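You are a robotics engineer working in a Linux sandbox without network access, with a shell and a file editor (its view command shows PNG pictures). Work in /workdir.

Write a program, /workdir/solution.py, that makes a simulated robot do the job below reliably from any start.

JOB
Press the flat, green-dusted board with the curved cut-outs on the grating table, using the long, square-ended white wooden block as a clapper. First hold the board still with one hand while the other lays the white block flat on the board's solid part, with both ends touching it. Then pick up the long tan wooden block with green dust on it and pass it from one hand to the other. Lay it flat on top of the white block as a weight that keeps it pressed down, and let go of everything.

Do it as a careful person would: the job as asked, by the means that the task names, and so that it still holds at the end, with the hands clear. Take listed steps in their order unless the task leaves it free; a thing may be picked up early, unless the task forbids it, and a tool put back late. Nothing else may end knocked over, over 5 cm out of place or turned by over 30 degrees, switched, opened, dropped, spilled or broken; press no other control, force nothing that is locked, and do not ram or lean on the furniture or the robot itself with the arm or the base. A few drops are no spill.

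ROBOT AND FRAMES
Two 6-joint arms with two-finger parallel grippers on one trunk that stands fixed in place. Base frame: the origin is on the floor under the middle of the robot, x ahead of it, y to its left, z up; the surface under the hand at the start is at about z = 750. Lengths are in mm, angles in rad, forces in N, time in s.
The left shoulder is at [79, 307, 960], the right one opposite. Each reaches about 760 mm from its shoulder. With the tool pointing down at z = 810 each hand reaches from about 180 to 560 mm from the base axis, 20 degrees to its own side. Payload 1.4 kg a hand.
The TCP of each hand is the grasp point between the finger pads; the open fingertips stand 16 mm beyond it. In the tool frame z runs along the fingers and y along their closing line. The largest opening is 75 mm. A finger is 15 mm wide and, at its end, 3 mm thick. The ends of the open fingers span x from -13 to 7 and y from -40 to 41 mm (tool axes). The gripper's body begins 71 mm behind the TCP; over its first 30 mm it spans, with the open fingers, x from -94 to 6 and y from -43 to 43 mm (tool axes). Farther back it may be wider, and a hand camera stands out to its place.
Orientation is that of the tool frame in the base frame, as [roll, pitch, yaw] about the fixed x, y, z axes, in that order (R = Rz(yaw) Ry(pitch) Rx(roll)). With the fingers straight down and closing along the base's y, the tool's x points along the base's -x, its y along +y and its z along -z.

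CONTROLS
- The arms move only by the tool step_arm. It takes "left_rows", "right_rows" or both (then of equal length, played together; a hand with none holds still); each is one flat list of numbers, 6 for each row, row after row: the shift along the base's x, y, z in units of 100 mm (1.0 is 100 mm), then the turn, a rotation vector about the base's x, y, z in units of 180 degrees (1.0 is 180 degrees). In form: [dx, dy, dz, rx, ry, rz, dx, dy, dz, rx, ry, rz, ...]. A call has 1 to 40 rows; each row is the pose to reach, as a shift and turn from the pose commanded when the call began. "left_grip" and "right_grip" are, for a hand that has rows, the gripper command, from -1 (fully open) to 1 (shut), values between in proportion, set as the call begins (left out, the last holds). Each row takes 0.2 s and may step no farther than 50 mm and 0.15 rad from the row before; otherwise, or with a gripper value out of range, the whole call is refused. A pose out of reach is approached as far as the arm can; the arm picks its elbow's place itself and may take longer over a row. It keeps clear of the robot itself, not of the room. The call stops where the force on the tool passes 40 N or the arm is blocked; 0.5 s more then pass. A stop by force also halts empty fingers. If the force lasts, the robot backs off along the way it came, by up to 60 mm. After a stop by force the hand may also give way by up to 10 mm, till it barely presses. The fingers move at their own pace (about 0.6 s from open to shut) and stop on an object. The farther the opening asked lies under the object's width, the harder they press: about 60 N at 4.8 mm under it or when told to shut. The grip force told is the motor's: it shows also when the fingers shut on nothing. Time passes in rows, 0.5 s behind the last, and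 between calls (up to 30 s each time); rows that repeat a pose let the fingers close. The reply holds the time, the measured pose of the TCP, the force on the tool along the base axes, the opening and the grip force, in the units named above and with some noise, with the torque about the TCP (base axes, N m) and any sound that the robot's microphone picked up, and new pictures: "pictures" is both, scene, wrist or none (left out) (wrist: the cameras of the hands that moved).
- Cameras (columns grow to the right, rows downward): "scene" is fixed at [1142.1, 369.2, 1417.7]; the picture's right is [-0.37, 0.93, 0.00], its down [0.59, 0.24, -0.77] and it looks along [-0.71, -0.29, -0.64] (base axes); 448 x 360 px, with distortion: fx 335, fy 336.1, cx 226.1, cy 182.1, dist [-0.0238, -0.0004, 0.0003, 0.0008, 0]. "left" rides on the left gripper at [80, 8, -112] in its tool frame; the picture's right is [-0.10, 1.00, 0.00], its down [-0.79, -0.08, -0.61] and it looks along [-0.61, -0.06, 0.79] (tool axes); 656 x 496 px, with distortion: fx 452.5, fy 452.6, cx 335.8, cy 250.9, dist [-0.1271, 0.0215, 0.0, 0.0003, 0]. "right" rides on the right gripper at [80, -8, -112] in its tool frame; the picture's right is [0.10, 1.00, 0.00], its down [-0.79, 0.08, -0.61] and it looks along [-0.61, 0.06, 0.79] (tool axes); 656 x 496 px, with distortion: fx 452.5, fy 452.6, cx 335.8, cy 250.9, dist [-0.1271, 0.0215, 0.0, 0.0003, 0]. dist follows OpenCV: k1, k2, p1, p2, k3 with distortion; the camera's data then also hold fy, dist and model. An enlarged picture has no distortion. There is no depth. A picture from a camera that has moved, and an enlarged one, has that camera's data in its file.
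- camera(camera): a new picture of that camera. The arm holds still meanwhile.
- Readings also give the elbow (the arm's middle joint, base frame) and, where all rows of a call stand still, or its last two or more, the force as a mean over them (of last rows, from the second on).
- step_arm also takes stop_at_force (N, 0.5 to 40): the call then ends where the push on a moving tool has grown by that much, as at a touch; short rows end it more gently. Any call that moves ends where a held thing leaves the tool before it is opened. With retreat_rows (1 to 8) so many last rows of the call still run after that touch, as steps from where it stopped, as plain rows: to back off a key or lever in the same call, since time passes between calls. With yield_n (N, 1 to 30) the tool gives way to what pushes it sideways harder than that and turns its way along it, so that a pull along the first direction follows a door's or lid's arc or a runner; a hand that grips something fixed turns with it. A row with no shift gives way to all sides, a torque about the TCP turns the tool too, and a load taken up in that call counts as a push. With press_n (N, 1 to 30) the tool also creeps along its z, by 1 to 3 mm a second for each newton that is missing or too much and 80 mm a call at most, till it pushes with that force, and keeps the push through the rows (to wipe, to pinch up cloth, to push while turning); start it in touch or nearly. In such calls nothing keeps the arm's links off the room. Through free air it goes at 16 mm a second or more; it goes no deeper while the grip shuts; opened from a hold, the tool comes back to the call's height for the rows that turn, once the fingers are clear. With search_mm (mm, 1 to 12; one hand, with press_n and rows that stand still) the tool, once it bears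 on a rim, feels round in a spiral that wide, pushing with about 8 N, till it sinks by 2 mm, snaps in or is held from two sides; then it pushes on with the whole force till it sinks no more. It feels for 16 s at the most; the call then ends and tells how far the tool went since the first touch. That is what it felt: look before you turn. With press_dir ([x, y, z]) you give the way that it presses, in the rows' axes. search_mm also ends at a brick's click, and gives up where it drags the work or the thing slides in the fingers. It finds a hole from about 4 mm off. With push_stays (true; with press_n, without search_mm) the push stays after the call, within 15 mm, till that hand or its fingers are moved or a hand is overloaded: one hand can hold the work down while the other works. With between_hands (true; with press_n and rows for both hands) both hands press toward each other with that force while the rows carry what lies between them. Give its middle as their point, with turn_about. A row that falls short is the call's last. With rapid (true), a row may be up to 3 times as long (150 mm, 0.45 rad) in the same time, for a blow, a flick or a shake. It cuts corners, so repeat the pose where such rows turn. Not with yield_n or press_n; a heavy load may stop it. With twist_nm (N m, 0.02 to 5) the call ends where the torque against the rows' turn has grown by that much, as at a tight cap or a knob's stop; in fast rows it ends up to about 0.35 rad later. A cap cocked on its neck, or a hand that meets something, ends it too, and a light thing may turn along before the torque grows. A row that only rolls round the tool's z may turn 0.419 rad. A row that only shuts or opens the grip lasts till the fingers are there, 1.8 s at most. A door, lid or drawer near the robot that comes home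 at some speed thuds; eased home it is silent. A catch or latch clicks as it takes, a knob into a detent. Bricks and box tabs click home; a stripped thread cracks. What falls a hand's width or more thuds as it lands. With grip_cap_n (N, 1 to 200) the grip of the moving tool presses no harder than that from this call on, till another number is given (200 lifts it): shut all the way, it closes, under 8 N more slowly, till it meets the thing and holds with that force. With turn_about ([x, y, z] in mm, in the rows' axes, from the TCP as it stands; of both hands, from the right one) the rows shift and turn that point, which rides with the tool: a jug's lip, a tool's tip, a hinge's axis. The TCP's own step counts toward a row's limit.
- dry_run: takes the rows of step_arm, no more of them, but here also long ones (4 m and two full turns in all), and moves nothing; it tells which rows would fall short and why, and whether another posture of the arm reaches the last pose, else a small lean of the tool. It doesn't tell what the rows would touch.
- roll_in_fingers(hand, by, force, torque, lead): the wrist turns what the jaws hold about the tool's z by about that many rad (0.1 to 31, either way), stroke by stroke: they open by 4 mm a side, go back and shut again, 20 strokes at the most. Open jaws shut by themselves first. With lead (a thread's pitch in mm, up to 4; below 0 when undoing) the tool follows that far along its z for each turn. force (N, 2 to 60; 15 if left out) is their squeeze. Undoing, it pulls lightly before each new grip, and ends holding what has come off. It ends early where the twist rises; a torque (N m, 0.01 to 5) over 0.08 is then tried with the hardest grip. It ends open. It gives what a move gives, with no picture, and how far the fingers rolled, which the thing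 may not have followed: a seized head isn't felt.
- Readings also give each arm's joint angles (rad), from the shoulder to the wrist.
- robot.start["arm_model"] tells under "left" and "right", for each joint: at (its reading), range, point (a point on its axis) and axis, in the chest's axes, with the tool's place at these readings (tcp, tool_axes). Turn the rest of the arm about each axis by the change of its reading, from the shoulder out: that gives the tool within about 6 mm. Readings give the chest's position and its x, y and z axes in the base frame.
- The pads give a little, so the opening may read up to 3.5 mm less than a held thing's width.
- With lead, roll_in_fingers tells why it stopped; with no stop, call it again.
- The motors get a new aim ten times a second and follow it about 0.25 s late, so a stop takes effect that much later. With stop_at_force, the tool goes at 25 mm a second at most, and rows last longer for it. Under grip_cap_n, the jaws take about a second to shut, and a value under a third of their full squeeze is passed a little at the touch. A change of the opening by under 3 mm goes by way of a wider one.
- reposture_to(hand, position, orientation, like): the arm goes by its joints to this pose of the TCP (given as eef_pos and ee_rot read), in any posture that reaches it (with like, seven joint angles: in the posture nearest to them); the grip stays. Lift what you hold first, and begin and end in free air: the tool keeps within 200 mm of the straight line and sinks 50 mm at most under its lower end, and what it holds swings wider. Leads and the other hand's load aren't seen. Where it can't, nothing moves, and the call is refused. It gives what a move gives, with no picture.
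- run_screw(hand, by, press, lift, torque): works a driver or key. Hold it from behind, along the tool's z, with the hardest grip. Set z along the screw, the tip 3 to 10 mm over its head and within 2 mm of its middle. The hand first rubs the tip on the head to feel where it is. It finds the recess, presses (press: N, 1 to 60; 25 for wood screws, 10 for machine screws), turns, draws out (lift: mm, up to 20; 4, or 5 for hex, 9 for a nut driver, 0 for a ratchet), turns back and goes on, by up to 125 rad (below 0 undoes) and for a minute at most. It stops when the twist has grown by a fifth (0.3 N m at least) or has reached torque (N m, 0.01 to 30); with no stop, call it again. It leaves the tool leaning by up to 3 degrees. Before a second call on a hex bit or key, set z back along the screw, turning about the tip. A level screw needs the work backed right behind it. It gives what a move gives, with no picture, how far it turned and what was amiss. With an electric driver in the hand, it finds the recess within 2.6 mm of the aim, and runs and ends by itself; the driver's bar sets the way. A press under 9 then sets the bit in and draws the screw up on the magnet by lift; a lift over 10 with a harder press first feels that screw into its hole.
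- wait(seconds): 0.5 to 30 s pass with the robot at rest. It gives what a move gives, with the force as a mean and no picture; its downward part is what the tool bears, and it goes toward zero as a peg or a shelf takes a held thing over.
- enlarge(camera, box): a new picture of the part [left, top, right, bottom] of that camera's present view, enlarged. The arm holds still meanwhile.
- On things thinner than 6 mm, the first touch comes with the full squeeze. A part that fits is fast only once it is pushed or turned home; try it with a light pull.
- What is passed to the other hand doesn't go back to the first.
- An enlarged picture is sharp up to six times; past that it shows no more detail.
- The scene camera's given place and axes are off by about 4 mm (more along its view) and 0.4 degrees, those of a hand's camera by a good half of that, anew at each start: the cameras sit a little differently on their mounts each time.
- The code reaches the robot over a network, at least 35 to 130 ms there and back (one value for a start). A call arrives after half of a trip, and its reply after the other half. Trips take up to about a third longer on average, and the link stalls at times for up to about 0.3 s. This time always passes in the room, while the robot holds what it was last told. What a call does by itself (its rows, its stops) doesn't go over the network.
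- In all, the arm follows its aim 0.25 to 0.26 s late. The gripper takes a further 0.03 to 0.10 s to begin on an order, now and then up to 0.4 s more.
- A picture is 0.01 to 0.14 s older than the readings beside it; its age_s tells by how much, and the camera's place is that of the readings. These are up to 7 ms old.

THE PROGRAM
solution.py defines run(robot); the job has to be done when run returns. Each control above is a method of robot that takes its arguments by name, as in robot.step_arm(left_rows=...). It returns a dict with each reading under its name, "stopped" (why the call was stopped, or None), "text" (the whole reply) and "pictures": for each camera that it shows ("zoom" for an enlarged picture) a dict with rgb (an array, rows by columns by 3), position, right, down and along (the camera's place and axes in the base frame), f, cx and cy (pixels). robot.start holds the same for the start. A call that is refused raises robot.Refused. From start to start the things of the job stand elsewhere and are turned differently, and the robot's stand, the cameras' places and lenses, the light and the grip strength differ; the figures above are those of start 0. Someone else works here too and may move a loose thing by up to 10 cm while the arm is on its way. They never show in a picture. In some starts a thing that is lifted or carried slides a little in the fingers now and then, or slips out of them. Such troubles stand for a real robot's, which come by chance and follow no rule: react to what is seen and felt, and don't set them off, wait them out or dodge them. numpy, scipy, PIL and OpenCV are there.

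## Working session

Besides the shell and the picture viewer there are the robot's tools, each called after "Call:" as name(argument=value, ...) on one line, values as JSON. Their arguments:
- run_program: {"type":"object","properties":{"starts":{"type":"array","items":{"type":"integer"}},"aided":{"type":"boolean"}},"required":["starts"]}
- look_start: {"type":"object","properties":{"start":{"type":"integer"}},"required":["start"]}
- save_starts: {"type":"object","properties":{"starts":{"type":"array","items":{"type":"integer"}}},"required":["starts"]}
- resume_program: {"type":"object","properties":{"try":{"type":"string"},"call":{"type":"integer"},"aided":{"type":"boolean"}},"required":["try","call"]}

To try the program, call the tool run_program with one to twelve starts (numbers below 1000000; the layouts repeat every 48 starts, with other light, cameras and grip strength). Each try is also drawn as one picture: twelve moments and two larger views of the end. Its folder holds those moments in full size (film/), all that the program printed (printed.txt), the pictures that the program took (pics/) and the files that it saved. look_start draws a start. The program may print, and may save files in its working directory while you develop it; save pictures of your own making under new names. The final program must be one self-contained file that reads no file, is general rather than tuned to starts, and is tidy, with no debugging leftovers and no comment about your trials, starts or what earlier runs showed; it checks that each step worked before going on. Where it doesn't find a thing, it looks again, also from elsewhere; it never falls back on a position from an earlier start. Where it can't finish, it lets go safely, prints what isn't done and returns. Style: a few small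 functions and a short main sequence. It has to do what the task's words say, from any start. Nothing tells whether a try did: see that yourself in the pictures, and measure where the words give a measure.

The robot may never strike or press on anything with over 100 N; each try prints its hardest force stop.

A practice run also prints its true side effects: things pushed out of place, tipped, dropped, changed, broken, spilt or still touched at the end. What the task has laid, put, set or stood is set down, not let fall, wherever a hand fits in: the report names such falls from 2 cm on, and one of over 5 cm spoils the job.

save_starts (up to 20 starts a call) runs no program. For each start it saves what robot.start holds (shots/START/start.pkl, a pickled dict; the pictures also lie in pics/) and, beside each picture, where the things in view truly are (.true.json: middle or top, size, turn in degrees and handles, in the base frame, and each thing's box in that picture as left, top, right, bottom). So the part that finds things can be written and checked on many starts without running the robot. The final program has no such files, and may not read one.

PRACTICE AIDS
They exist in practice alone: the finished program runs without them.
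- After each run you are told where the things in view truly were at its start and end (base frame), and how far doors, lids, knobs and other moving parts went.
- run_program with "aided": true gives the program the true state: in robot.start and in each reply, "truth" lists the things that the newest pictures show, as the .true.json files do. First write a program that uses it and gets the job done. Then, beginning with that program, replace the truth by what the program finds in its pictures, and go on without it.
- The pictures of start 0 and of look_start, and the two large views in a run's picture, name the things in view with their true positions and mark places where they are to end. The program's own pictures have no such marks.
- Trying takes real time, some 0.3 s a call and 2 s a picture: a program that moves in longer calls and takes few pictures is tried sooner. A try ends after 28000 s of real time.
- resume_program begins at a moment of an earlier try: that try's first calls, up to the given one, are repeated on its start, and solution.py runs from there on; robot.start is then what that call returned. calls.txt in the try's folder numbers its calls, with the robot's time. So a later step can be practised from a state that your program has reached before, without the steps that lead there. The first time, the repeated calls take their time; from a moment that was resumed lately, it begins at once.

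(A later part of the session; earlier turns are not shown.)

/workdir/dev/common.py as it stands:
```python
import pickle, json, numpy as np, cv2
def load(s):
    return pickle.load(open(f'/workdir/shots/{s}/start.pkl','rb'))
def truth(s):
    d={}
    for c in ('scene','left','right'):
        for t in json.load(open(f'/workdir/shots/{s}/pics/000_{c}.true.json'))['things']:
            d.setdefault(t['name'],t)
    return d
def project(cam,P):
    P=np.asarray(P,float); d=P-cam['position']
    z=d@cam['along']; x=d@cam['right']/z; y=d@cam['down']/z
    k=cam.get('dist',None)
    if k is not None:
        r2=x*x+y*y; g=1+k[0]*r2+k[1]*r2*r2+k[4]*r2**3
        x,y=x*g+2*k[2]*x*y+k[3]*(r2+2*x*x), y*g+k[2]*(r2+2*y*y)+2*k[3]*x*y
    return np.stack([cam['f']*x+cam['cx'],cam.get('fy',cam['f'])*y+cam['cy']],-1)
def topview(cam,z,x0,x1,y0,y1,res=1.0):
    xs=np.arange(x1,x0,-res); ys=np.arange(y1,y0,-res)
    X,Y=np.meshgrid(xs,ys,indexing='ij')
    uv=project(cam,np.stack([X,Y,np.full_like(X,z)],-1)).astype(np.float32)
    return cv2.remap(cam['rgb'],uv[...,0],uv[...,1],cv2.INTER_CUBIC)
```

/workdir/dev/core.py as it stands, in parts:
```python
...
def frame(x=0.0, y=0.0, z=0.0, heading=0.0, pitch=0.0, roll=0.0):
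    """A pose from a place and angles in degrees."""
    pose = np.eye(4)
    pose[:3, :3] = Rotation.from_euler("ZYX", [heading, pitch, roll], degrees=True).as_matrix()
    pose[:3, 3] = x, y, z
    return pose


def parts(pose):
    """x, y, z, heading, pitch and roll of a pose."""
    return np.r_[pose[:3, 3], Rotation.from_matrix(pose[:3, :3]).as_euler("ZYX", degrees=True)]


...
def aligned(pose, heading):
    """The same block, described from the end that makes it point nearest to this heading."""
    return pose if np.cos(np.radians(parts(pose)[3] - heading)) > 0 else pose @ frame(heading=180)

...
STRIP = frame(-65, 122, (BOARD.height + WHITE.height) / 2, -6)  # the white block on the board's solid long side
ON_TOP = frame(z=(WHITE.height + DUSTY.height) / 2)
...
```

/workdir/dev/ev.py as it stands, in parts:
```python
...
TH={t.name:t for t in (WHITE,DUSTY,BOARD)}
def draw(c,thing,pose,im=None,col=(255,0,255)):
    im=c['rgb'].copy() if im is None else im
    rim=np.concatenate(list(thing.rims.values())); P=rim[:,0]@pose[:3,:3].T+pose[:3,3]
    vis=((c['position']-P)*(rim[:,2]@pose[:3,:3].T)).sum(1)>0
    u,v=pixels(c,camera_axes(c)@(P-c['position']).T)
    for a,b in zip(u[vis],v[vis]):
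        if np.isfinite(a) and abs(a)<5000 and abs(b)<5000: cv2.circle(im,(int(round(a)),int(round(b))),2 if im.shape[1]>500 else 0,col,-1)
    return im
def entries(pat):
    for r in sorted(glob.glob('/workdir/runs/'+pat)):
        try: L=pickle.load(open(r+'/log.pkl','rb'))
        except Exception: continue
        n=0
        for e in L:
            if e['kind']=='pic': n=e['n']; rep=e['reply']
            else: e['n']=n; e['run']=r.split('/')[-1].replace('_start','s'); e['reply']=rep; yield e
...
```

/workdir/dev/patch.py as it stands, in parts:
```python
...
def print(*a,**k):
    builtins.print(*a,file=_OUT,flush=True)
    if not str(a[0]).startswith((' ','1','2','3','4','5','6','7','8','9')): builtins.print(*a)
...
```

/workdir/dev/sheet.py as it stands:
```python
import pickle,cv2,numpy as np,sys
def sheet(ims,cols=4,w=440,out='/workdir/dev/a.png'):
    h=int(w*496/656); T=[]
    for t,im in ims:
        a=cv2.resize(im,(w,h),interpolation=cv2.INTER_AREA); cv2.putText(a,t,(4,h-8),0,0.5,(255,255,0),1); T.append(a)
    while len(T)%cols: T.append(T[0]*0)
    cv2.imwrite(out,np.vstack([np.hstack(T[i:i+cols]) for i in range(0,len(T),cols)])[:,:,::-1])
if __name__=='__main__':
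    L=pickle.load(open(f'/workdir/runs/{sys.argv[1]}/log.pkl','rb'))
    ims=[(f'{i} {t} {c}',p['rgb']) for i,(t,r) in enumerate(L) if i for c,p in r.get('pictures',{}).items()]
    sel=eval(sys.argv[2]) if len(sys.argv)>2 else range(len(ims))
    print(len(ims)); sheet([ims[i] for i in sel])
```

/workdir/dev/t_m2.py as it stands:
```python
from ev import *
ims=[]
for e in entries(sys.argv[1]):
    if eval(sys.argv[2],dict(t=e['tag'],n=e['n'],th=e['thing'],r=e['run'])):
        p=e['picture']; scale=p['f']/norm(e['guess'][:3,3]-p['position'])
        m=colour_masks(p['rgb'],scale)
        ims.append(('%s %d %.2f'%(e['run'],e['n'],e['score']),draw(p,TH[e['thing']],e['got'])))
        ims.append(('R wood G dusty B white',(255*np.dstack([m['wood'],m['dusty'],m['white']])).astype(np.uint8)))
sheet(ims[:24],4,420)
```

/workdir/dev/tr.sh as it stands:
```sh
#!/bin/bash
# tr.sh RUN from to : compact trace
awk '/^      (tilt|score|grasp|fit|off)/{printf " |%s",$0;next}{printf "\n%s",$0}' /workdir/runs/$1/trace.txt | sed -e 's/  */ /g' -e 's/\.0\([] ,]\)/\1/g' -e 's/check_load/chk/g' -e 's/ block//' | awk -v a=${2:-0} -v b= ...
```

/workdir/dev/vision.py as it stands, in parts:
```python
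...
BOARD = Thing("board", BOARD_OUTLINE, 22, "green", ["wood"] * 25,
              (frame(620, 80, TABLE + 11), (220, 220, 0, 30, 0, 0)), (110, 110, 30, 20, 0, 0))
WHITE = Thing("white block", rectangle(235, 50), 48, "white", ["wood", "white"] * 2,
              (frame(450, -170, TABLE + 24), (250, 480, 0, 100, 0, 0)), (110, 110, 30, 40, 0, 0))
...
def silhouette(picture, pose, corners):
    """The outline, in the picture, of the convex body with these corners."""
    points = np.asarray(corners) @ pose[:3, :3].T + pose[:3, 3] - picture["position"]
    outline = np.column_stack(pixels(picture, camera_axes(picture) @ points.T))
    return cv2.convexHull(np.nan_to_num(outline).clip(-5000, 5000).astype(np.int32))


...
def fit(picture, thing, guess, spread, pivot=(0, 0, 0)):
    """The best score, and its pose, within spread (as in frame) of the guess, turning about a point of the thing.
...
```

```bash
cd /workdir/dev; ./tr.sh 036_start505 0 130 230 | grep -n "" | sed -n 1,110p
```

```text
1:
2: 1 1 make_room/park/move R p[299.9 -145 1023.7] F[0 -0.2 -0.5] w75.1 0 
3: 2 3 make_room/park/move R p[316.5 -378.8 990.2] F[-2.3 1.7 -1.1] w75.1 0 
4: 3 4 make_room/park/move L p[279.1 439.2 1000.5] F[-0.2 -0.2 0.2] w75 0 
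5: 4 5.1 make_room/park/move L p[316.3 381.1 990.1] F[-6 -0.6 -3] w75 0 | fit locate board 0.21 [716.6 137.1 761 -0.2 0 0] err [-2.4 30.1 0 -0.2] tilt 0 | fit locate white 0.30 [445.2 -132.7 774 10 0 0] err [-2.8 18.3 0 -2] tilt 0
6: dry left hand would fall short: row 14 (row 14: the arm can't take that pose from this posture; short by 16 mm and 0.017 rad; another posture of the arm reaches t
7: dry left hand would fall short: row 17, 18, 19, 20, 21, 22, 23, 24, 25, 26 (row 17: joint 4 at its end (1 is at the shoulder); short by 21 mm and 0.105 rad; no cl
8: dry left hand would fall short: row 14, 15, 16 (row 14: joint 4 at its end (1 is at the shoulder); short by 37 mm and 0.035 rad; another posture of the arm reache
9: dry left hand would fall short: row 17, 18, 19, 20, 21, 22, 23, 24, 25, 26 (row 17: joint 4 at its end (1 is at the shoulder); short by 19 mm and 0.105 rad; no cl
10:white right [ 386. -143. 778. 10. -28. -0.]
11: 12 12 pick/release/fingers R p[316.6 -379.7 990.4] F[-2.6 0.6 -1.2] w75.1 0 
12: 13 14.2 pick/move R p[389.5 -143.3 891.3] F[-1.8 -2.1 1.7] w75.1 0 | tilt [-1.3 0.5 0.3] 4058 | fit pick white 0.99 [453.5 -145.3 776.7 11.5 0 0] err [5.5 5.7 2.7 -0.5] tilt 0
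13: 16 20.4 pick/move R p[395.9 -156.6 847] F[-1.5 -0.6 2.9] w75.1 0 | tilt [-1.1 0.9 0.5] 3966 | fit pick white 0.97 [453.7 -146.3 774.8 11.6 0 0] err [5.7 4.7 0.8 -0.4] tilt 0
14: 19 26.2 pick/settle R p[394.7 -157.8 826.4] F[0.7 1.7 2.9] w75.1 0 | tilt [-1.2 0.9 0.4] 3758 | fit pick white 0.94 [450.7 -147 775 11.5 0 0] err [2.7 4 1 -0.5] tilt 0
15: 22 33.4 pick/settle R p[393 -158.3 779] F[-0.6 0 2.4] w75.1 0 
16: 23 34.9 pick/take/fingers R p[392.9 -157.1 778.9] F[0.2 0.4 2.2] w49.8 54 
17: 24 36.9 pick/lift/carry/move R p[377.3 -164.8 880.4] F[0.5 -1.1 -7.3] w49.8 54 | tilt [-1.3 0.7 0.2] 2870 | fit check_hold white 0.87 [434.3 -152.8 871 11.4 3.7 -0.7] err [3.3 5.2 1 -0.6] tilt 5 | grasp [-58.8 -0.6 5.6 0.1 -27.4 
18: 26 39.5 pass_over/release/fingers L p[317.9 381.1 990.7] F[-2.6 0 -1.4] w75 0 
19: 27 42.6 pass_over/carry/move R p[378.5 -150.6 897.3] F[0 0.6 -2.7] w49.8 54 | tilt [-0.2 0.9 0.2] 688 | fit check_hold white 0.78 [379.2 -91.7 893.9 89.3 -1.3 1.3] err [1.2 5.3 -0.1 -0.7] tilt 2 | grasp [-58.8 0.1 4.8 0.1 -27.4 0
20: 29 44.6 pass_over/carry/move R p[371.4 -149 887.1] F[4.2 -0.1 -3.1] w49.8 54 | tilt [-0.4 0.4 -0.2] 729 | fit check_hold white 0.75 [370.5 -90.3 881.4 90.6 0.3 1.6] err [-0.5 6.7 -1.6 0.6] tilt 1 | grasp [-58.8 -0.1 5.4 0.2 -27.9
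21: 31 49.6 pass_over/move L p[374.3 39.8 928] F[-6.6 3.9 -2.6] w75 0 | tilt [ 1.5 0.8 -1.5] 2462 | fit pass_over white 0.84 [368.4 -105.9 889.5 -89.7 -0 -1.7] err [-2.6 -8.9 6.5 0.3] tilt 1
22: 33 53.2 pass_over/move L p[365.4 -1 915.5] F[-2.2 3.2 0.6] w75 0 | tilt [ 1.8 0.5 -1.4] 2530 | fit pass_over white 0.86 [368.8 -105.9 889.9 -89.3 -0 -0.8] err [-2.2 -8.9 6.9 0.7] tilt 1
23: 35 58.5 pass_over/settle L p[369 -38.5 895.2] F[3.7 -1.4 1.2] w75 0 
24: 36 60 pass_over/take/fingers L p[367.6 -38.5 894.8] F[-4.2 3.7 0] w49.4 54 
25: 37 61 pass_over/park/release/fingers R p[372.7 -146.5 888.6] F[1.5 0.3 -2.4] w74.6 0 
26: 38 62.5 pass_over/park/move R p[375.4 -171.5 946.4] F[-1.9 0.4 -3.7] w74.6 0 
27: 39 65.9 pass_over/park/move R p[319.5 -378.7 994.6] F[-2.3 0.5 -2.5] w74.6 0 
28: 40 66.8 pass_over/lift/carry/move L p[363.6 -29.3 885.5] F[5.5 -5.6 -2.7] w49.4 54 | tilt [ 2.3 0.8 -1.5] 2430 | fit check_hold white 0.85 [365.7 -96.4 878.5 -88.9 2.4 -1.2] err [-2.3 -9.4 8.5 0.1] tilt 3 | grasp [-67.4 -0.9 4.1 
29: 43 73 carry/move L p[561.5 234.5 887.5] F[-9 1.1 -3.1] w49.4 54 
30: 44 74.2 hold_board/fingers R p[319 -379.7 994.8] F[-0.4 0.1 -0.6] w0 42 
31: 45 77.3 hold_board/move R p[485.4 -20.9 944.9] F[-3.3 -1.9 -0.9] w0 41 ['right hand out of reach, approached as far as the arm can: row 13 (row 13: joint 4 at its end (1 is at the shoulder); short by 33 mm and 0.052 rad)'] | tilt
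32: 48 82.3 hold_board/move R p[504 6.7 831.6] F[10.1 7.1 0.2] w0 42 | tilt [-1.5 1.1 0.2] 2053 | fit hold_board board 0.51 [718.1 113.6 766.1 -0.6 0 0] err [-0.9 6.6 5.1 -0.6] tilt 0
33: 51 87.7 hold_board/settle R p[507.5 11.6 818.7] F[4.7 3.3 -0.8] w0 42 
34: 52 88.6 hold_board/settle R p[507.7 12.5 814.3] F[-0.8 -0.8 -0.2] w0 41 
35: 53 91.2 hold_board/bear_down R p[511.8 15.8 793.1] F[0.3 0.3 4.8] w0 42 
36: 54 93.8 hold_board/bear_down R p[517.1 20.1 792.1] F[1.2 0.8 8.8] w0 42 | tilt [-1.2 0.7 0.4] 1016 | fit hold_board board 0.61 [711.7 109.6 764.7 -1.8 0 0] err [-7.3 2.6 3.7 -1.8] tilt 0 | off board [20. 9. 2.] | fit survey board
37: 59 101.2 set_down/take_aim/carry/move L p[576.5 259.9 848] F[-1.6 -0.3 -0.6] w49.4 54 R[791.4][-3.9 -4.5 12.9] | tilt [ 0.6 2.6 -2.3] 880 | fit take_aim white 0.86 [647.3 255.5 843.3 -5 0.5 -0.4] err [7.3 0.5 7.3 -1] tilt 1 | gra
38: 62 105.4 set_down/take_aim/carry/move L p[586.4 245 814.2] F[-8.7 0.5 0.3] w49.4 54 R[791.5][-4.7 -3.8 10.5] | tilt [ 0.5 2.8 -2.5] 543 | fit take_aim white 0.87 [657.2 241.2 809.3 -4.4 0.8 0.6] err [7.2 -1.8 8.3 -0.4] tilt 2 | g
39: 65 108.4 set_down/settle L p[590 241.7 811.4] F[2.8 -0.3 0.2] w49.4 54 R[791.3][-5.5 -3.8 12.5]
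40: 66 109.2 set_down/settle L p[587.7 241.1 808.1] F[-0.5 1.1 0.2] w49.4 54 R[791.3][-4.4 -3.5 12.6]
41: 67 110.2 set_down/settle L p[586.4 240.1 808.5] F[-5.6 0.7 -0.1] w49.4 54 R[791.3][-5.1 -4.2 12.1]
42: 68 112.8 set_down/bear_down L p[586.8 239.6 806.2] F[0.4 0 5.1] w49.4 54 R[791.2][-4.9 -3.1 12.9] | tilt [ 0.8 2.2 -2.1] 346 | fit set_down white 0.87 [657.6 235.5 802.6 -4.8 -0.3 -0.3] err [6.6 -2.5 6.6 -0.8] tilt 0 | grasp [-70
43: 71 117.1 set_down/carry/move L p[582.9 239.7 811.7] F[1.3 0.4 0.1] w49.4 54 R[791.3][-5.1 -4.2 11.6]
44: 72 118.1 set_down/carry/move L p[578.4 229 822.7] F[-1.7 0.5 -0.9] w49.4 54 R[791.3][-4.4 -3.7 12.9] | tilt [ 0.6 2.7 -2.3] 651 | fit set_down white 0.90 [648.9 223.6 816 -6.1 2.2 0.6] err [7.9 -2.4 9 -1.1] tilt 3 | grasp [-70.9 
45: 74 120.5 set_down/settle L p[582.6 228.3 824.1] F[7.9 -1.1 0.3] w49.4 54 R[791.3][-5.6 -4.2 12.2]
46: 75 121.4 set_down/settle L p[579.9 228.5 819.5] F[4.9 -0.3 -1.1] w49.4 54 R[791.3][-5 -3.8 12.7]
47: 76 124 set_down/bear_down L p[582 228 807.4] F[-2 0.4 2.2] w49.5 54 R[791.3][-4.4 -2.6 12.2]
48: 77 126.5 set_down/bear_down L p[585.6 227.4 805.9] F[-2.5 -0.1 5.7] w49.4 54 R[791.1][-3.2 -3.4 13.4] | tilt [ 1.1 2.1 -2.2] 308 | fit set_down white 0.87 [656.3 221.9 802.7 -6 -0.3 -0.6] err [6.3 -1.1 6.7 -1] tilt 0 | grasp [-70
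49: 80 130.2 set_down/release/fingers L p[597.8 225.6 807.6] F[-1 0.4 2.6] w74.7 0 R[791.2][-4.7 -3.3 12.9]
50: 81 132 set_down/move L p[593.4 225.9 867.3] F[-3.1 0.9 -1.6] w74.7 0 R[791.2][-4 -3.5 13.1] | fit set_down white 0.34 [649.2 254.2 796 -5.2 0 0] err [-0.8 31.2 0 -0.2] tilt 0 | off white block [ 0. -2. 0. -0.2 0. 0. ]
51: 83 135.2 make_room/park/move R p[477.1 -7.8 845.4] F[-0.2 -0.2 -1.6] w0 41 
52: 84 138.4 make_room/park/move R p[319.6 -377.2 998.7] F[0.4 0.4 -1.1] w0 42 
53: 85 140 make_room/park/move L p[560.2 231.9 933] F[0 -0.7 -0.4] w74.7 0 
54: 86 142.6 make_room/park/move L p[317.3 378.6 992.4] F[5.1 0.5 2.1] w74.7 0 | fit locate dusty 0.58 [378.2 -320.9 772.5 -78 0 0] err [-0.8 11.1 0.5 1] tilt 0
55:dusty right [ 366. -262. 776. -78. -28. 0.]
56: 89 146.2 pick/release/fingers R p[319.9 -377.3 998.8] F[-1.2 -0.2 -1.2] w74.5 0 
57: 90 149.2 pick/move R p[365.8 -261.4 887.4] F[-4.6 -2.8 -1.6] w74.5 0 | tilt [-1. 1.4 0. ] 2788 | fit pick dusty 0.82 [382.6 -330 775.3 -78.6 0 0] err [3.6 2 3.3 0.4] tilt 0
58: 93 154.3 pick/move R p[373.1 -270.2 847.6] F[0.8 0.8 1.7] w74.5 0 | tilt [-0.6 1.5 0.4] 2910 | fit pick dusty 0.81 [382.8 -330 772.8 -78.5 0 0] err [3.8 2 0.8 0.5] tilt 0
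59: 96 160.2 pick/settle R p[370.8 -272 824.8] F[-0.4 -0.1 2.2] w74.5 0 | tilt [-0.6 1.6 0.2] 2871 | fit pick dusty 0.80 [382.7 -330 772.2 -78.4 0 0] err [3.7 2 0.2 0.6] tilt 0
60: 99 167.2 pick/settle R p[371.9 -271.3 775.4] F[0.4 0 1.7] w74.5 0 
61:100 168.7 pick/take/fingers R p[371.6 -271.6 775.2] F[0.2 1.1 3.2] w49.8 54 
62:101 170.7 pick/lift/carry/move R p[365.1 -271.2 886.1] F[-0.2 -0.9 -3.8] w49.8 54 | tilt [-0.5 1.1 0.3] 1602 | fit check_hold dusty 0.70 [379.1 -329.3 881.9 -79.2 -0.5 -1.6] err [3.1 2.7 -0.1 -0.2] tilt 2 | grasp [-59.6 -2.9 4.7 0
63:103 173.1 pass_over/release/fingers L p[316.2 378.4 992.1] F[1.4 0 1.3] w74.7 0 
64:104 178.8 pass_over/carry/move R p[372.9 -157.6 892.8] F[-7.5 -2.3 -4.4] w49.8 54 | tilt [-0.3 0.9 0. ] 817 | fit check_hold dusty 0.56 [373.1 -98.1 886.7 89.2 1.2 3] err [-0.9 4.9 -0.3 0.2] tilt 3 | grasp [-59.7 -0.3 4.9 1.1 -27.
65:106 181.2 pass_over/carry/move R p[370.4 -149.4 885.8] F[5.9 1 -2.5] w49.8 54 | tilt [-0.5 0.7 0. ] 801 | fit check_hold dusty 0.56 [369.2 -89.8 880.7 90.6 0.4 1] err [-0.8 4.2 0.7 0.6] tilt 1 | grasp [-59.6 -0.4 4.7 1. -27.2 -0.5
66:108 186.2 pass_over/move L p[368.9 45.4 932] F[-7.6 5 -1.5] w74.7 0 | tilt [ 1.7 0.7 -1.3] 2708 | fit pass_over dusty 0.86 [368.8 -103.2 886.6 -89.5 -1.3 -0.2] err [-1.2 -9.2 6.6 0.5] tilt 1
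67:110 189.8 pass_over/move L p[367.8 2.1 908.4] F[-4 4 -0.5] w74.7 0 | tilt [ 1.6 0.6 -1.5] 2576 | fit pass_over dusty 0.76 [367.2 -103.1 889.8 -89.4 -2.6 -0.1] err [-2.8 -9.1 9.8 0.6] tilt 1
68:112 194.9 pass_over/settle L p[367.2 -35.5 892.5] F[-1.7 2.1 2.2] w74.7 0 
69:113 196.4 pass_over/take/fingers L p[365.9 -36.3 892.4] F[-2.4 2.7 0] w49.5 54 
70:114 197.3 pass_over/park/release/fingers R p[372.4 -145.9 890.7] F[1.4 -0.1 -1.1] w74.5 0 
71:115 198.8 pass_over/park/move R p[374.6 -171.6 942.9] F[-0.2 0.5 -3.7] w74.5 0 
72:116 202.3 pass_over/park/move R p[320.8 -378.2 995.7] F[1.9 -0.3 0.5] w74.5 0 
73:117 203.1 pass_over/lift/carry/move L p[361.8 -29 891.1] F[-6.2 5.7 -3] w49.5 54 | tilt [ 2.1 0.7 -1.4] 2228 | fit check_hold dusty 0.80 [363.6 -96.1 882.5 -89 2.2 -0.7] err [-3.4 -10.1 8.5 0] tilt 3 | grasp [-67.4 -0.6 5.9 -0.1 -
74:119 205.9 carry/move L p[369.4 -25.2 887.5] F[3 -4 -1.8] w49.5 54 | fit survey white 0.23 [649.3 254.8 796 -4.1 0 0] err [0.3 31.8 0 0.9] tilt 0
75:121 210.5 carry/move L p[553.8 228.9 929.8] F[-11.7 1.2 -5.2] w49.5 54 | tilt [ 0.8 2.2 -2. ] 1384 | fit set_down dusty 0.77 [620.9 224.2 921.7 -5.4 1.6 0.2] err [4.9 1.2 7.7 -0.4] tilt 3 | grasp [-67.4 -1.7 6.2 -0.1 -30.7 -0.4]
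76:123 213.5 set_down/take_aim/carry/move L p[577.5 257.2 891.8] F[-4.3 -1.4 -2.7] w49.5 54 R[995.7][-1.3 0.5 0] | tilt [ 0.9 2.4 -1.8] 1479 | fit take_aim dusty 0.81 [644.7 253.9 884.7 -3.9 0.9 0] err [4.7 0.9 8.7 -0.9] tilt 2 | gra
77:Trouble: the dusty is not where the scene camera should show it.
78:126 217.8 make_room/park/move R p[320.9 -378.6 995.8] F[-0.7 1 -0.2] w74.5 0 
79:127 218.6 make_room/park/move R p[320.6 -380.7 992.6] F[-3.5 1.6 0.4] w74.5 0 
80:128 219.4 make_room/lift/carry/move L p[579 257.1 893] F[-1.1 -0.8 -3.9] w49.5 54 
81:129 222.8 carry/move L p[378.2 -10.3 902.8] F[-2 1.2 -3.6] w49.5 54 | fit survey white 0.21 [649.3 254.4 796 -4.5 0 0] err [0.3 31.4 0 0.5] tilt 0
```

```bash
cd /workdir/dev; grep -n "fit .*\(survey\|sight\|take_aim\|set_down\|locate\)" /workdir/runs/036_start505/trace.txt | cut -c1-150 | head -50; sed -i "s/m=colour_masks(p\['rgb'\],scale)/m=colour_masks(p,scale); print(e['n'],p['cast'])/" t_m2.py; python3 t_m2.py 036_start505 "'dist' not in e['picture'] or e['picture']['rgb'].shape[1]!=656" 2>&1 | tail -3; cat t_m2.py | head -3
```

```text
5:      fit locate board 0.21 [716.6 137.1 761.0 -0.2 0.0 0.0] err [-2.4 30.1 0.0 -0.2] tilt 0
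6:      fit locate white block 0.30 [445.2 -132.7 774.0 10.0 0.0 0.0] err [-2.8 18.3 0.0 -2.0] tilt 0
52:      fit survey board 0.21 [722.4 134.4 761.0 -1.1 0.0 0.0] err [3.4 27.4 0.0 -1.1] tilt 0
68:      fit survey board 0.42 [716.5 135.4 761.0 1.0 0.0 0.0] err [-2.5 28.4 0.0 1.0] tilt 0
70:      fit set_down white block 0.85 [632.6 225.9 881.7 -8.8 1.7 0.4] err [6.6 -0.1 6.7 -0.8] tilt 2
74:      fit take_aim white block 0.86 [647.3 255.5 843.3 -5.0 0.5 -0.4] err [7.3 0.5 7.3 -1.0] tilt 1
76:      fit set_down white block 0.28 [635.0 273.4 843.3 -5.5 0.5 -0.4] err [-5.0 18.4 7.3 -1.5] tilt 1
80:      fit take_aim white block 0.87 [657.2 241.2 809.3 -4.4 0.8 0.6] err [7.2 -1.8 8.3 -0.4] tilt 2
82:      fit set_down white block 0.38 [645.0 261.5 809.3 -4.5 0.8 0.6] err [-5.0 18.5 8.3 -0.5] tilt 2
89:      fit set_down white block 0.87 [657.6 235.5 802.6 -4.8 -0.3 -0.3] err [6.6 -2.5 6.6 -0.8] tilt 0
91:      fit set_down white block 0.31 [650.5 269.0 796.0 -3.9 0.0 0.0] err [-0.5 31.0 0.0 0.1] tilt 0
96:      fit set_down white block 0.90 [648.9 223.6 816.0 -6.1 2.2 0.6] err [7.9 -2.4 9.0 -1.1] tilt 3
103:      fit set_down white block 0.87 [656.3 221.9 802.7 -6.0 -0.3 -0.6] err [6.3 -1.1 6.7 -1.0] tilt 0
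105:      fit set_down white block 0.32 [649.3 254.3 796.0 -5.1 0.0 0.0] err [-0.7 31.3 0.0 -0.1] tilt 0
109:      fit set_down white block 0.34 [649.2 254.2 796.0 -5.2 0.0 0.0] err [-0.8 31.2 0.0 -0.2] tilt 0
115:      fit locate dusty block 0.58 [378.2 -320.9 772.5 -78.0 0.0 0.0] err [-0.8 11.1 0.5 1.0] tilt 0
158:      fit survey white block 0.23 [649.3 254.8 796.0 -4.1 0.0 0.0] err [0.3 31.8 0.0 0.9] tilt 0
161:      fit set_down dusty block 0.77 [620.9 224.2 921.7 -5.4 1.6 0.2] err [4.9 1.2 7.7 -0.4] tilt 3
165:      fit take_aim dusty block 0.81 [644.7 253.9 884.7 -3.9 0.9 0.0] err [4.7 0.9 8.7 -0.9] tilt 2
167:      fit set_down dusty block 0.09 [634.7 270.0 884.9 -3.6 0.9 0.0] err [-5.3 17.0 8.9 -0.6] tilt 2
173:      fit survey white block 0.21 [649.3 254.4 796.0 -4.5 0.0 0.0] err [0.3 31.4 0.0 0.5] tilt 0
176:      fit set_down dusty block 0.77 [619.3 219.7 918.3 -6.1 1.1 1.2] err [4.3 0.7 7.3 -0.1] tilt 2
180:      fit take_aim dusty block 0.81 [646.1 253.5 887.5 -4.0 0.2 0.3] err [5.1 0.5 9.5 -1.0] tilt 2
182:      fit set_down dusty block 0.06 [636.3 271.9 887.7 -2.5 0.2 0.3] err [-4.7 18.9 9.7 0.5] tilt 2
188:      fit survey white block 0.18 [649.1 252.8 796.0 -5.7 0.0 0.0] err [0.1 29.8 0.0 -0.7] tilt 0
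196:      fit survey white block 0.10 [696.6 -555.8 774.0 -27.6 0.0 0.0] err [47.6 -778.8 -22.0 -22.6] tilt 0
199:      fit survey white block 0.11 [432.6 -450.3 774.0 -0.7 0.0 0.0] err [-216.4 -673.3 -22.0 4.3] tilt 0
207:      fit survey white block 0.28 [307.1 -605.6 774.0 0.9 0.0 0.0] err [-341.9 -828.6 -22.0 5.9] tilt 0
208:      fit survey white block 0.19 [296.5 -640.7 796.0 9.5 0.0 0.0] err [-352.5 -863.7 0.0 14.5] tilt 0
216:      fit survey white block 0.09 [624.9 -600.9 774.0 -71.6 0.0 0.0] err [-24.1 -823.9 -22.0 -66.6] tilt 0
219:      fit survey white block 0.22 [664.6 27.2 774.0 -80.6 0.0 0.0] err [15.6 -195.8 -22.0 -75.6] tilt 0
222:      fit survey white block 0.09 [658.7 21.3 796.0 -90.6 0.0 0.0] err [9.7 -201.7 0.0 -85.6] tilt 0
228:      fit survey white block 0.27 [306.7 -603.8 774.0 -0.5 0.0 0.0] err [-342.3 -826.8 -22.0 4.5] tilt 0
229:      fit survey white block 0.19 [296.2 -640.3 796.0 9.4 0.0 0.0] err [-352.8 -863.3 0.0 14.4] tilt 0
237:      fit survey white block 0.10 [664.7 -650.0 774.0 80.9 0.0 0.0] err [15.7 -873.0 -22.0 85.9] tilt 0
240:      fit survey white block 0.11 [473.5 -446.4 774.0 -0.6 0.0 0.0] err [-175.5 -669.4 -22.0 4.4] tilt 0
248:      fit survey white block 0.27 [306.6 -603.9 774.0 -0.5 0.0 0.0] err [-342.4 -826.9 -22.0 4.5] tilt 0
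249:      fit survey white block 0.19 [296.2 -640.3 796.0 9.4 0.0 0.0] err [-352.8 -863.3 0.0 14.4] tilt 0
257:      fit survey white block 0.10 [690.4 -567.1 774.0 -33.8 0.0 0.0] err [41.4 -790.1 -22.0 -28.8] tilt 0
260:      fit survey white block 0.08 [450.0 -449.8 774.0 -0.6 0.0 0.0] err [-199.0 -672.8 -22.0 4.4] tilt 0
268:      fit survey white block 0.27 [307.0 -605.6 774.0 0.8 0.0 0.0] err [-342.0 -828.6 -22.0 5.8] tilt 0
269:      fit survey white block 0.19 [296.5 -640.3 796.0 9.3 0.0 0.0] err [-352.5 -863.3 0.0 14.3] tilt 0
277:      fit survey white block 0.00 [450.0 26.6 774.0 15.3 0.0 0.0] err [-199.0 -196.4 -22.0 20.3] tilt 0
280:      fit survey white block 0.22 [666.8 29.2 774.0 -80.6 0.0 0.0] err [17.8 -193.8 -22.0 -75.6] tilt 0
283:      fit survey white block 0.10 [658.7 21.4 796.0 -90.6 0.0 0.0] err [9.7 -201.6 0.0 -85.6] tilt 0
289:      fit survey white block 0.28 [307.0 -605.6 774.0 0.8 0.0 0.0] err [-342.0 -828.6 -22.0 5.8] tilt 0
290:      fit survey white block 0.19 [296.4 -640.5 796.0 9.4 0.0 0.0] err [-352.6 -863.5 0.0 14.4] tilt 0
298:      fit survey white block 0.00 [450.0 20.9 774.0 18.6 0.0 0.0] err [-199.0 -202.1 -22.0 23.6] tilt 0
301:      fit survey white block 0.22 [665.3 28.3 774.0 -80.9 0.0 0.0] err [16.3 -194.7 -22.0 -75.9] tilt 0
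304:      fit survey white block 0.09 [657.4 20.8 796.0 -90.9 0.0 0.0] err [8.4 -202.2 0.0 -85.9] tilt 0
       ~~~~^^^^^^^^^^^^^^^^^^^^^^^^^^^^^^^^^^^^^^^^^^^^^^^^^^^^^^^^^^^^^^^^
  File "<string>", line 1, in <module>
NameError: name 'e' is not defined
from ev import *
ims=[]
for e in entries(sys.argv[1]):
```

```bash
cd /workdir/dev; python3 t_m2.py 036_start505 "n in (4,5,55,56,57,82,87,120,124,125) or (t.find('locate')>=0 and n<100)" 2>&1 | tail -14
```

```text
5 -0.00033092498779296875
6 -0.00033092498779296875
56 -0.07776880264282227
57 -0.00033092498779296875
82 -0.00033092498779296875
87 -0.00033092498779296875
120 -0.00033092498779296875
124 -0.036995768547058105
125 -0.00033092498779296875
```

View /workdir/dev/a.png

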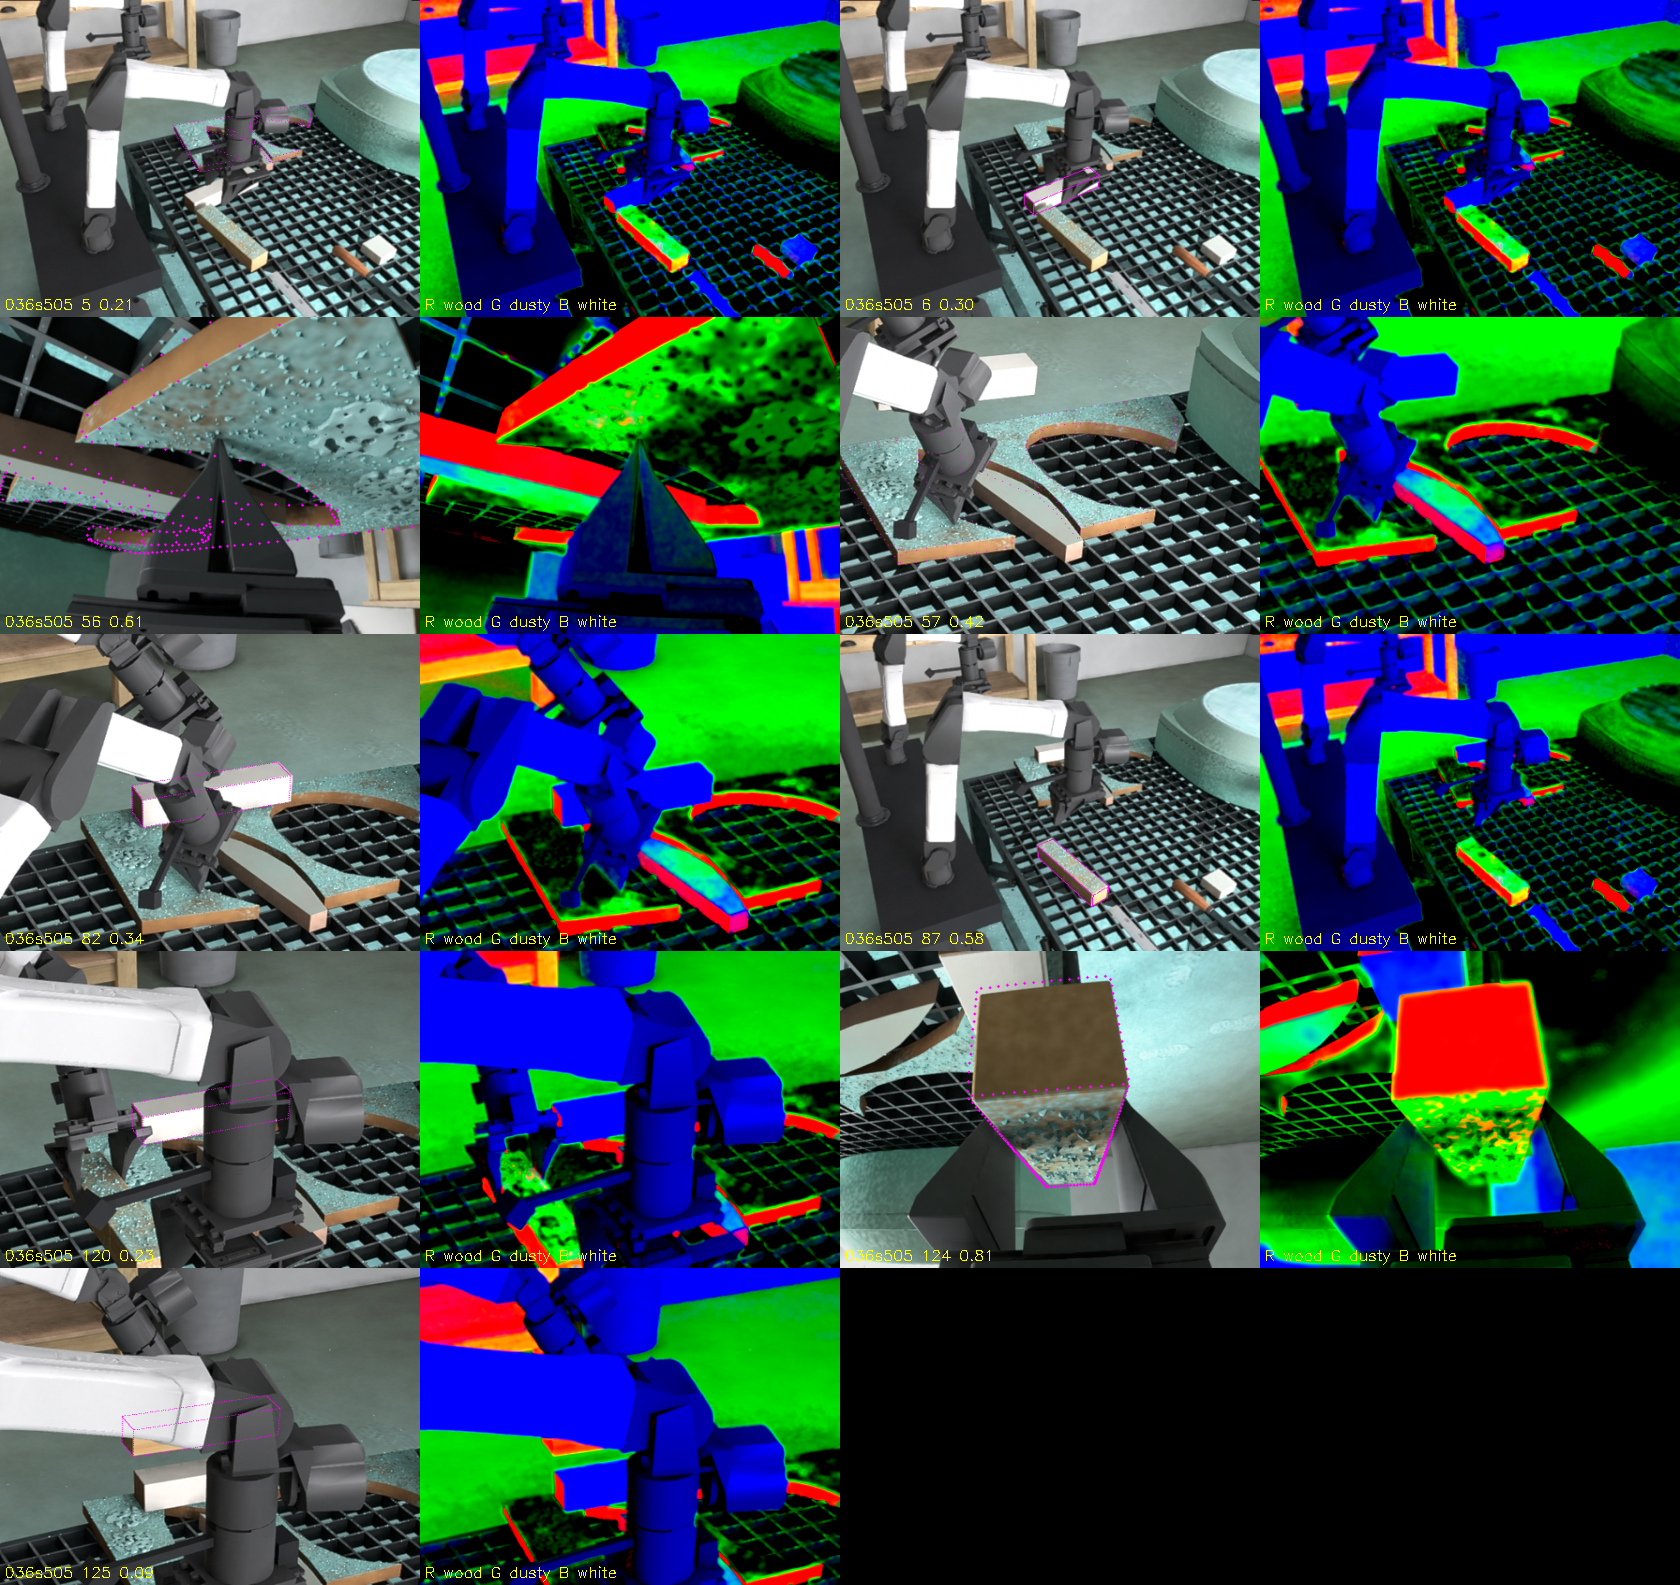

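```bash
cd /workdir/dev; cat > t_cam.py <<'E'
from common import *
import os
S=sorted(int(s) for s in os.listdir('/workdir/shots'))
rows=[]
for s in S:
    c=load(s)['pictures']['scene']; p=np.array(c['position']); a=np.array(c['along'])
    hit=p+a*(750-p[2])/a[2]
    az=np.degrees(np.arctan2(-a[1],-a[0])); el=np.degrees(np.arcsin(-a[2]))
    rows.append((az,s,el,p.round(),hit[:2].round(),round(c['f'])))
for r in sorted(rows,key=lambda r:r[0]): print('%4d az %4.0f el %3.0f'%(r[1],r[0],r[2]),r[3],r[4],r[5])
E
python3 t_cam.py
```

```text
 511 az -142 el  56 [ -32. -476. 1650.] [ 443. -100.] 391
 505 az -115 el  35 [    0. -1028.  1596.] [499.  57.] 466
  26 az  -78 el  58 [ 585. -543. 1663.] [467.  24.] 397
  12 az  -67 el  55 [ 699. -540. 1659.] [450.  44.] 368
  21 az  -64 el  52 [ 750. -554. 1647.] [438.  75.] 336
  20 az  -40 el  51 [1094. -610. 1983.] [339.  32.] 466
 518 az  -35 el  46 [ 941. -389. 1638.] [248.  91.] 363
 520 az  -30 el  31 [1205. -593. 1437.] [230. -20.] 466
 503 az  -21 el  53 [1100. -285. 1729.] [421. -20.] 386
 531 az  -14 el  32 [1242. -338. 1475.] [126. -61.] 435
 502 az  -13 el  56 [1170. -282. 2018.] [350. -94.] 466
 543 az  -12 el  41 [1321. -155. 1494.] [469.  29.] 399
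   4 az  -12 el  39 [1522. -289. 1701.] [353. -42.] 466
 500 az  -11 el  31 [1295. -257. 1456.] [132. -38.] 451
  19 az  -11 el  43 [1319.  -73. 1547.] [478.  83.] 420
 539 az  -10 el  46 [1250.  -61. 1570.] [457.  83.] 420
  13 az   -5 el  38 [1688. -122. 1720.] [443.  -3.] 466
 551 az   -4 el  52 [1208. -114. 1676.] [479. -63.] 351
  29 az   -3 el  45 [1267.  -57. 1585.] [447.  -9.] 367
   7 az   -3 el  36 [1347.    2. 1395.] [452.  51.] 415
 110 az   -2 el  45 [1195.   34. 1559.] [375.  64.] 366
  28 az   -1 el  49 [1126.   55. 1585.] [389.  66.] 342
 528 az    0 el  42 [1202.  -11. 1488.] [374. -15.] 367
  46 az    2 el  34 [1417.  -19. 1396.] [462. -50.] 422
 553 az    3 el  48 [1314.   62. 1584.] [560.  28.] 337
 508 az    3 el  38 [1248.  143. 1422.] [387. 102.] 366
 556 az    4 el  39 [1490.  220. 1678.] [352. 136.] 466
 522 az    4 el  44 [1216.  117. 1500.] [432.  56.] 341
  38 az    4 el  36 [1521.  119. 1622.] [330.  26.] 466
  25 az    5 el  45 [1354.  100. 1531.] [564.  37.] 341
 552 az    5 el  42 [1359.  171. 1470.] [556.  99.] 324
 521 az    5 el  50 [1170.  -27. 1568.] [495. -90.] 318
  45 az    5 el  49 [1151.  -11. 1594.] [426. -79.] 368
 533 az    7 el  38 [1557.  200. 1663.] [403.  60.] 466
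 523 az    8 el  42 [1227.  161. 1474.] [424.  54.] 344
  14 az    8 el  52 [1287.  146. 1887.] [393.  17.] 425
 514 az    8 el  44 [1246.  172. 1518.] [460.  58.] 317
 534 az   10 el  33 [1619.  263. 1551.] [405.  41.] 466
 517 az   11 el  38 [1363.  244. 1423.] [505.  84.] 364
 546 az   12 el  45 [1321.  198. 1529.] [571.  44.] 309
 524 az   12 el  50 [1154.  228. 1588.] [472.  80.] 317
 530 az   13 el  56 [1121.   76. 1695.] [504. -64.] 324
 554 az   13 el  35 [1592.  361. 1585.] [437.  86.] 466
  22 az   14 el  36 [1822.  358. 1864.] [316.  -8.] 466
 557 az   14 el  51 [1176.  121. 1601.] [507. -42.] 306
  36 az   16 el  39 [1279.  387. 1419.] [492. 165.] 325
  15 az   16 el  45 [1309.  191. 1536.] [555. -22.] 330
 506 az   17 el  39 [1268.  380. 1420.] [481. 141.] 341
 516 az   18 el  51 [1200.  228. 1621.] [536.  10.] 299
  35 az   19 el  52 [1120.  159. 1610.] [481. -61.] 320
 537 az   19 el  37 [1229.  389. 1399.] [429. 111.] 336
  43 az   19 el  54 [1059.  216. 1639.] [456.   4.] 302
  39 az   20 el  51 [1074.  260. 1582.] [433.  23.] 304
  17 az   21 el  52 [1106.  274. 1616.] [467.  23.] 312
   0 az   22 el  40 [1142.  369. 1418.] [397.  68.] 335
 535 az   23 el  40 [1203.  484. 1438.] [437. 159.] 333
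  33 az   23 el  40 [1228.  442. 1462.] [461. 113.] 339
   6 az   23 el  41 [1181.  424. 1445.] [435. 100.] 328
  40 az   24 el  47 [1175.  394. 1568.] [484.  87.] 317
  30 az   24 el  40 [1129.  454. 1421.] [389. 124.] 330
  23 az   26 el  41 [1212.  469. 1466.] [462. 108.] 320
   1 az   26 el  38 [1424.  555. 1645.] [403.  63.] 453
 519 az   26 el  55 [ 983.  320. 1638.] [423.  42.] 291
   5 az   27 el  42 [1335.  620. 1727.] [384. 132.] 424
 545 az   28 el  54 [1027.  342. 1654.] [449.  35.] 306
 542 az   28 el  42 [1145.  453. 1446.] [453.  85.] 336
 550 az   28 el  44 [1027.  452. 1507.] [331.  81.] 312
  18 az   29 el  43 [1206.  508. 1470.] [520. 124.] 303
 515 az   30 el  47 [1295.  456. 1815.] [443. -41.] 438
 529 az   32 el  56 [ 994.  348. 1661.] [463.  18.] 288
 504 az   34 el  61 [1021.  371. 1746.] [565.  67.] 286
 541 az   34 el  57 [1099.  363. 1678.] [592.  23.] 299
  37 az   35 el  40 [1103.  622. 1440.] [438. 158.] 318
  42 az   35 el  51 [ 975.  461. 1593.] [406.  63.] 291
  31 az   35 el  40 [1057.  483. 1423.] [401.  24.] 323
 525 az   36 el  37 [1041.  570. 1402.] [348.  70.] 336
  10 az   36 el  38 [1068.  614. 1400.] [394. 127.] 339
 540 az   37 el  45 [1015.  601. 1492.] [423. 155.] 311
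 544 az   37 el  38 [1018.  714. 1446.] [313. 174.] 367
 509 az   38 el  55 [1001.  418. 1636.] [506.  37.] 300
 548 az   38 el  55 [ 916.  400. 1692.] [404.  -1.] 288
  47 az   39 el  37 [1276.  825. 1637.] [363.  87.] 464
 527 az   39 el  42 [1021.  633. 1468.] [401. 128.] 325
   9 az   39 el  46 [ 961.  626. 1519.] [380. 151.] 299
  34 az   41 el  42 [1192.  816. 1732.] [372. 114.] 434
  41 az   41 el  39 [1020.  613. 1412.] [400.  72.] 343
   2 az   45 el  50 [ 936.  520. 1587.] [432.  21.] 298
 510 az   45 el  39 [ 911.  683. 1404.] [335. 103.] 327
 513 az   45 el  57 [ 879.  478. 1705.] [450.  46.] 295
  32 az   46 el  53 [ 950.  498. 1616.] [492.  18.] 302
 526 az   48 el  58 [ 857.  465. 1717.] [451.  14.] 304
  11 az   50 el  39 [1004.  715. 1427.] [463.  68.] 327
  16 az   51 el  37 [ 923.  685. 1372.] [398.  31.] 348
  27 az   53 el  44 [ 959.  679. 1554.] [450.  12.] 340
   3 az   54 el  55 [ 778.  452. 1692.] [391. -81.] 304
  44 az   55 el  59 [ 766.  495. 1703.] [439.  27.] 302
  24 az   55 el  54 [ 931.  581. 1671.] [553.  35.] 317
 558 az   57 el  36 [ 867.  718. 1392.] [395. -17.] 345
 555 az   68 el  41 [ 828.  764. 1549.] [489. -76.] 378
 512 az   74 el  33 [ 817.  766. 1395.] [ 550. -177.] 395
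 532 az   76 el  51 [ 649.  547. 1656.] [ 475. -159.] 345
   8 az   83 el  42 [ 636.  696. 1537.] [ 526. -171.] 403
 501 az   88 el  46 [ 586.  737. 1631.] [ 550. -101.] 394
 549 az   88 el  39 [ 599.  830. 1527.] [ 565. -126.] 389
 547 az   95 el  46 [ 547.  743. 1631.] [ 620. -119.] 418
 536 az   97 el  50 [ 453.  563. 1664.] [ 542. -212.] 386
 538 az  105 el  46 [ 335.  609. 1659.] [ 559. -246.] 378
 507 az  117 el  53 [ 151.  604. 1649.] [451.   3.] 350
```

```bash
cd /workdir/dev; ls /workdir/runs | sed 's/_start.*//' | sort | uniq -c | tail -12 | tr '\n' ' '; nproc; cat > t_own.py <<'E'
import os; os.environ['OMP_NUM_THREADS']=os.environ['OPENBLAS_NUM_THREADS']='1'
from ev import *
from multiprocessing import Pool
cv2.setNumThreads(1)
def tp(t): return frame(*t['centre'],t['yaw'])
def one(run):
    out=[]; done={}
    for e in entries(run):
        if not e['tag'].endswith('check_load') or 'set_down' not in e['tag']: continue
        th=TH[e['thing']]; k=done[th.name]=done.get(th.name,-1)+1
        if k>1: continue
        tgt,key,off=(BOARD,'routed offcut',STRIP) if th is WHITE else (WHITE,'white wooden block',ON_TOP)
        p=dict(e['picture']); p.setdefault('cast',0); p['hidden']=p['hidden'][:1]+[silhouette(p,e['got'],th.corners*1.05)]
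        T=aligned(tp(e['TRUTH'][key]),0); H=aligned(tp(e['truth']),0); h=aligned(e['got'],0)
        sc,g=fit(p,tgt,T@frame(12,-9,0,2),(55,55,20,10,0,0))
        x,y,z,hd,*_=parts(h); h=frame(x,y,z,hd)
        err=parts(inv(inv(T@off)@H)@inv(g@off)@h)
        out.append((e['run'],th.name[:5],k,sc,err[:4],draw(p,tgt,g)))
    return out
runs=sorted(r.split('/')[-1] for pat in sys.argv[1:] for r in glob.glob('/workdir/runs/'+pat))
R=sum(Pool(2).map(one,runs),[])
pickle.dump(R,open('own.pkl','wb'))
for n in ('white','dusty'):
  for k in (0,1):
    Q=[r for r in R if r[1]==n and r[2]==k]; E=np.array([r[4] for r in Q])
    print(n,k,len(Q),'score',np.percentile([r[3] for r in Q],[0,10,50]).round(2),'med',np.median(E,0).round(1),'p90',np.percentile(abs(E),90,0).round(1),'max',abs(E).max(0).round(1))
sheet([('%s %s %.2f %s'%(r[0],r[2],r[3],r[4].round()),r[5]) for r in R[:24]],4,420)
E
time python3 t_own.py '036_*' '034_*'
```

```text
      8 022       8 023       1 024       1 025      10 026      12 027       3 028       1 032       1 033       6 034       1 035      12 036 2
white 0 18 score [0.3  0.32 0.38] med [ 2.2 -2.6 -3.6  0.8] p90 [11.1  9.5  8.6  2.3] max [12.2 11.1 12.   3. ]
white 1 18 score [0.33 0.34 0.44] med [ 2.6 -9.2 -3.1  1.2] p90 [10.2 12.   7.6  2.5] max [11.7 20.5 11.6  3.9]
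dusty 0 18 score [0.08 0.13 0.29] med [-8.2  0.2  1.4 -0.5] p90 [13.2  2.1  3.8  2.6] max [14.8 72.8 30.1  8.5]
dusty 1 18 score [0.05 0.12 0.25] med [-4.3  1.8  1.5 -0.6] p90 [13.3 49.8 20.2 12.4] max [18.8 51.3 29.8 12.5]
real	1m10.403s
user	1m42.627s
sys	0m23.153s
```

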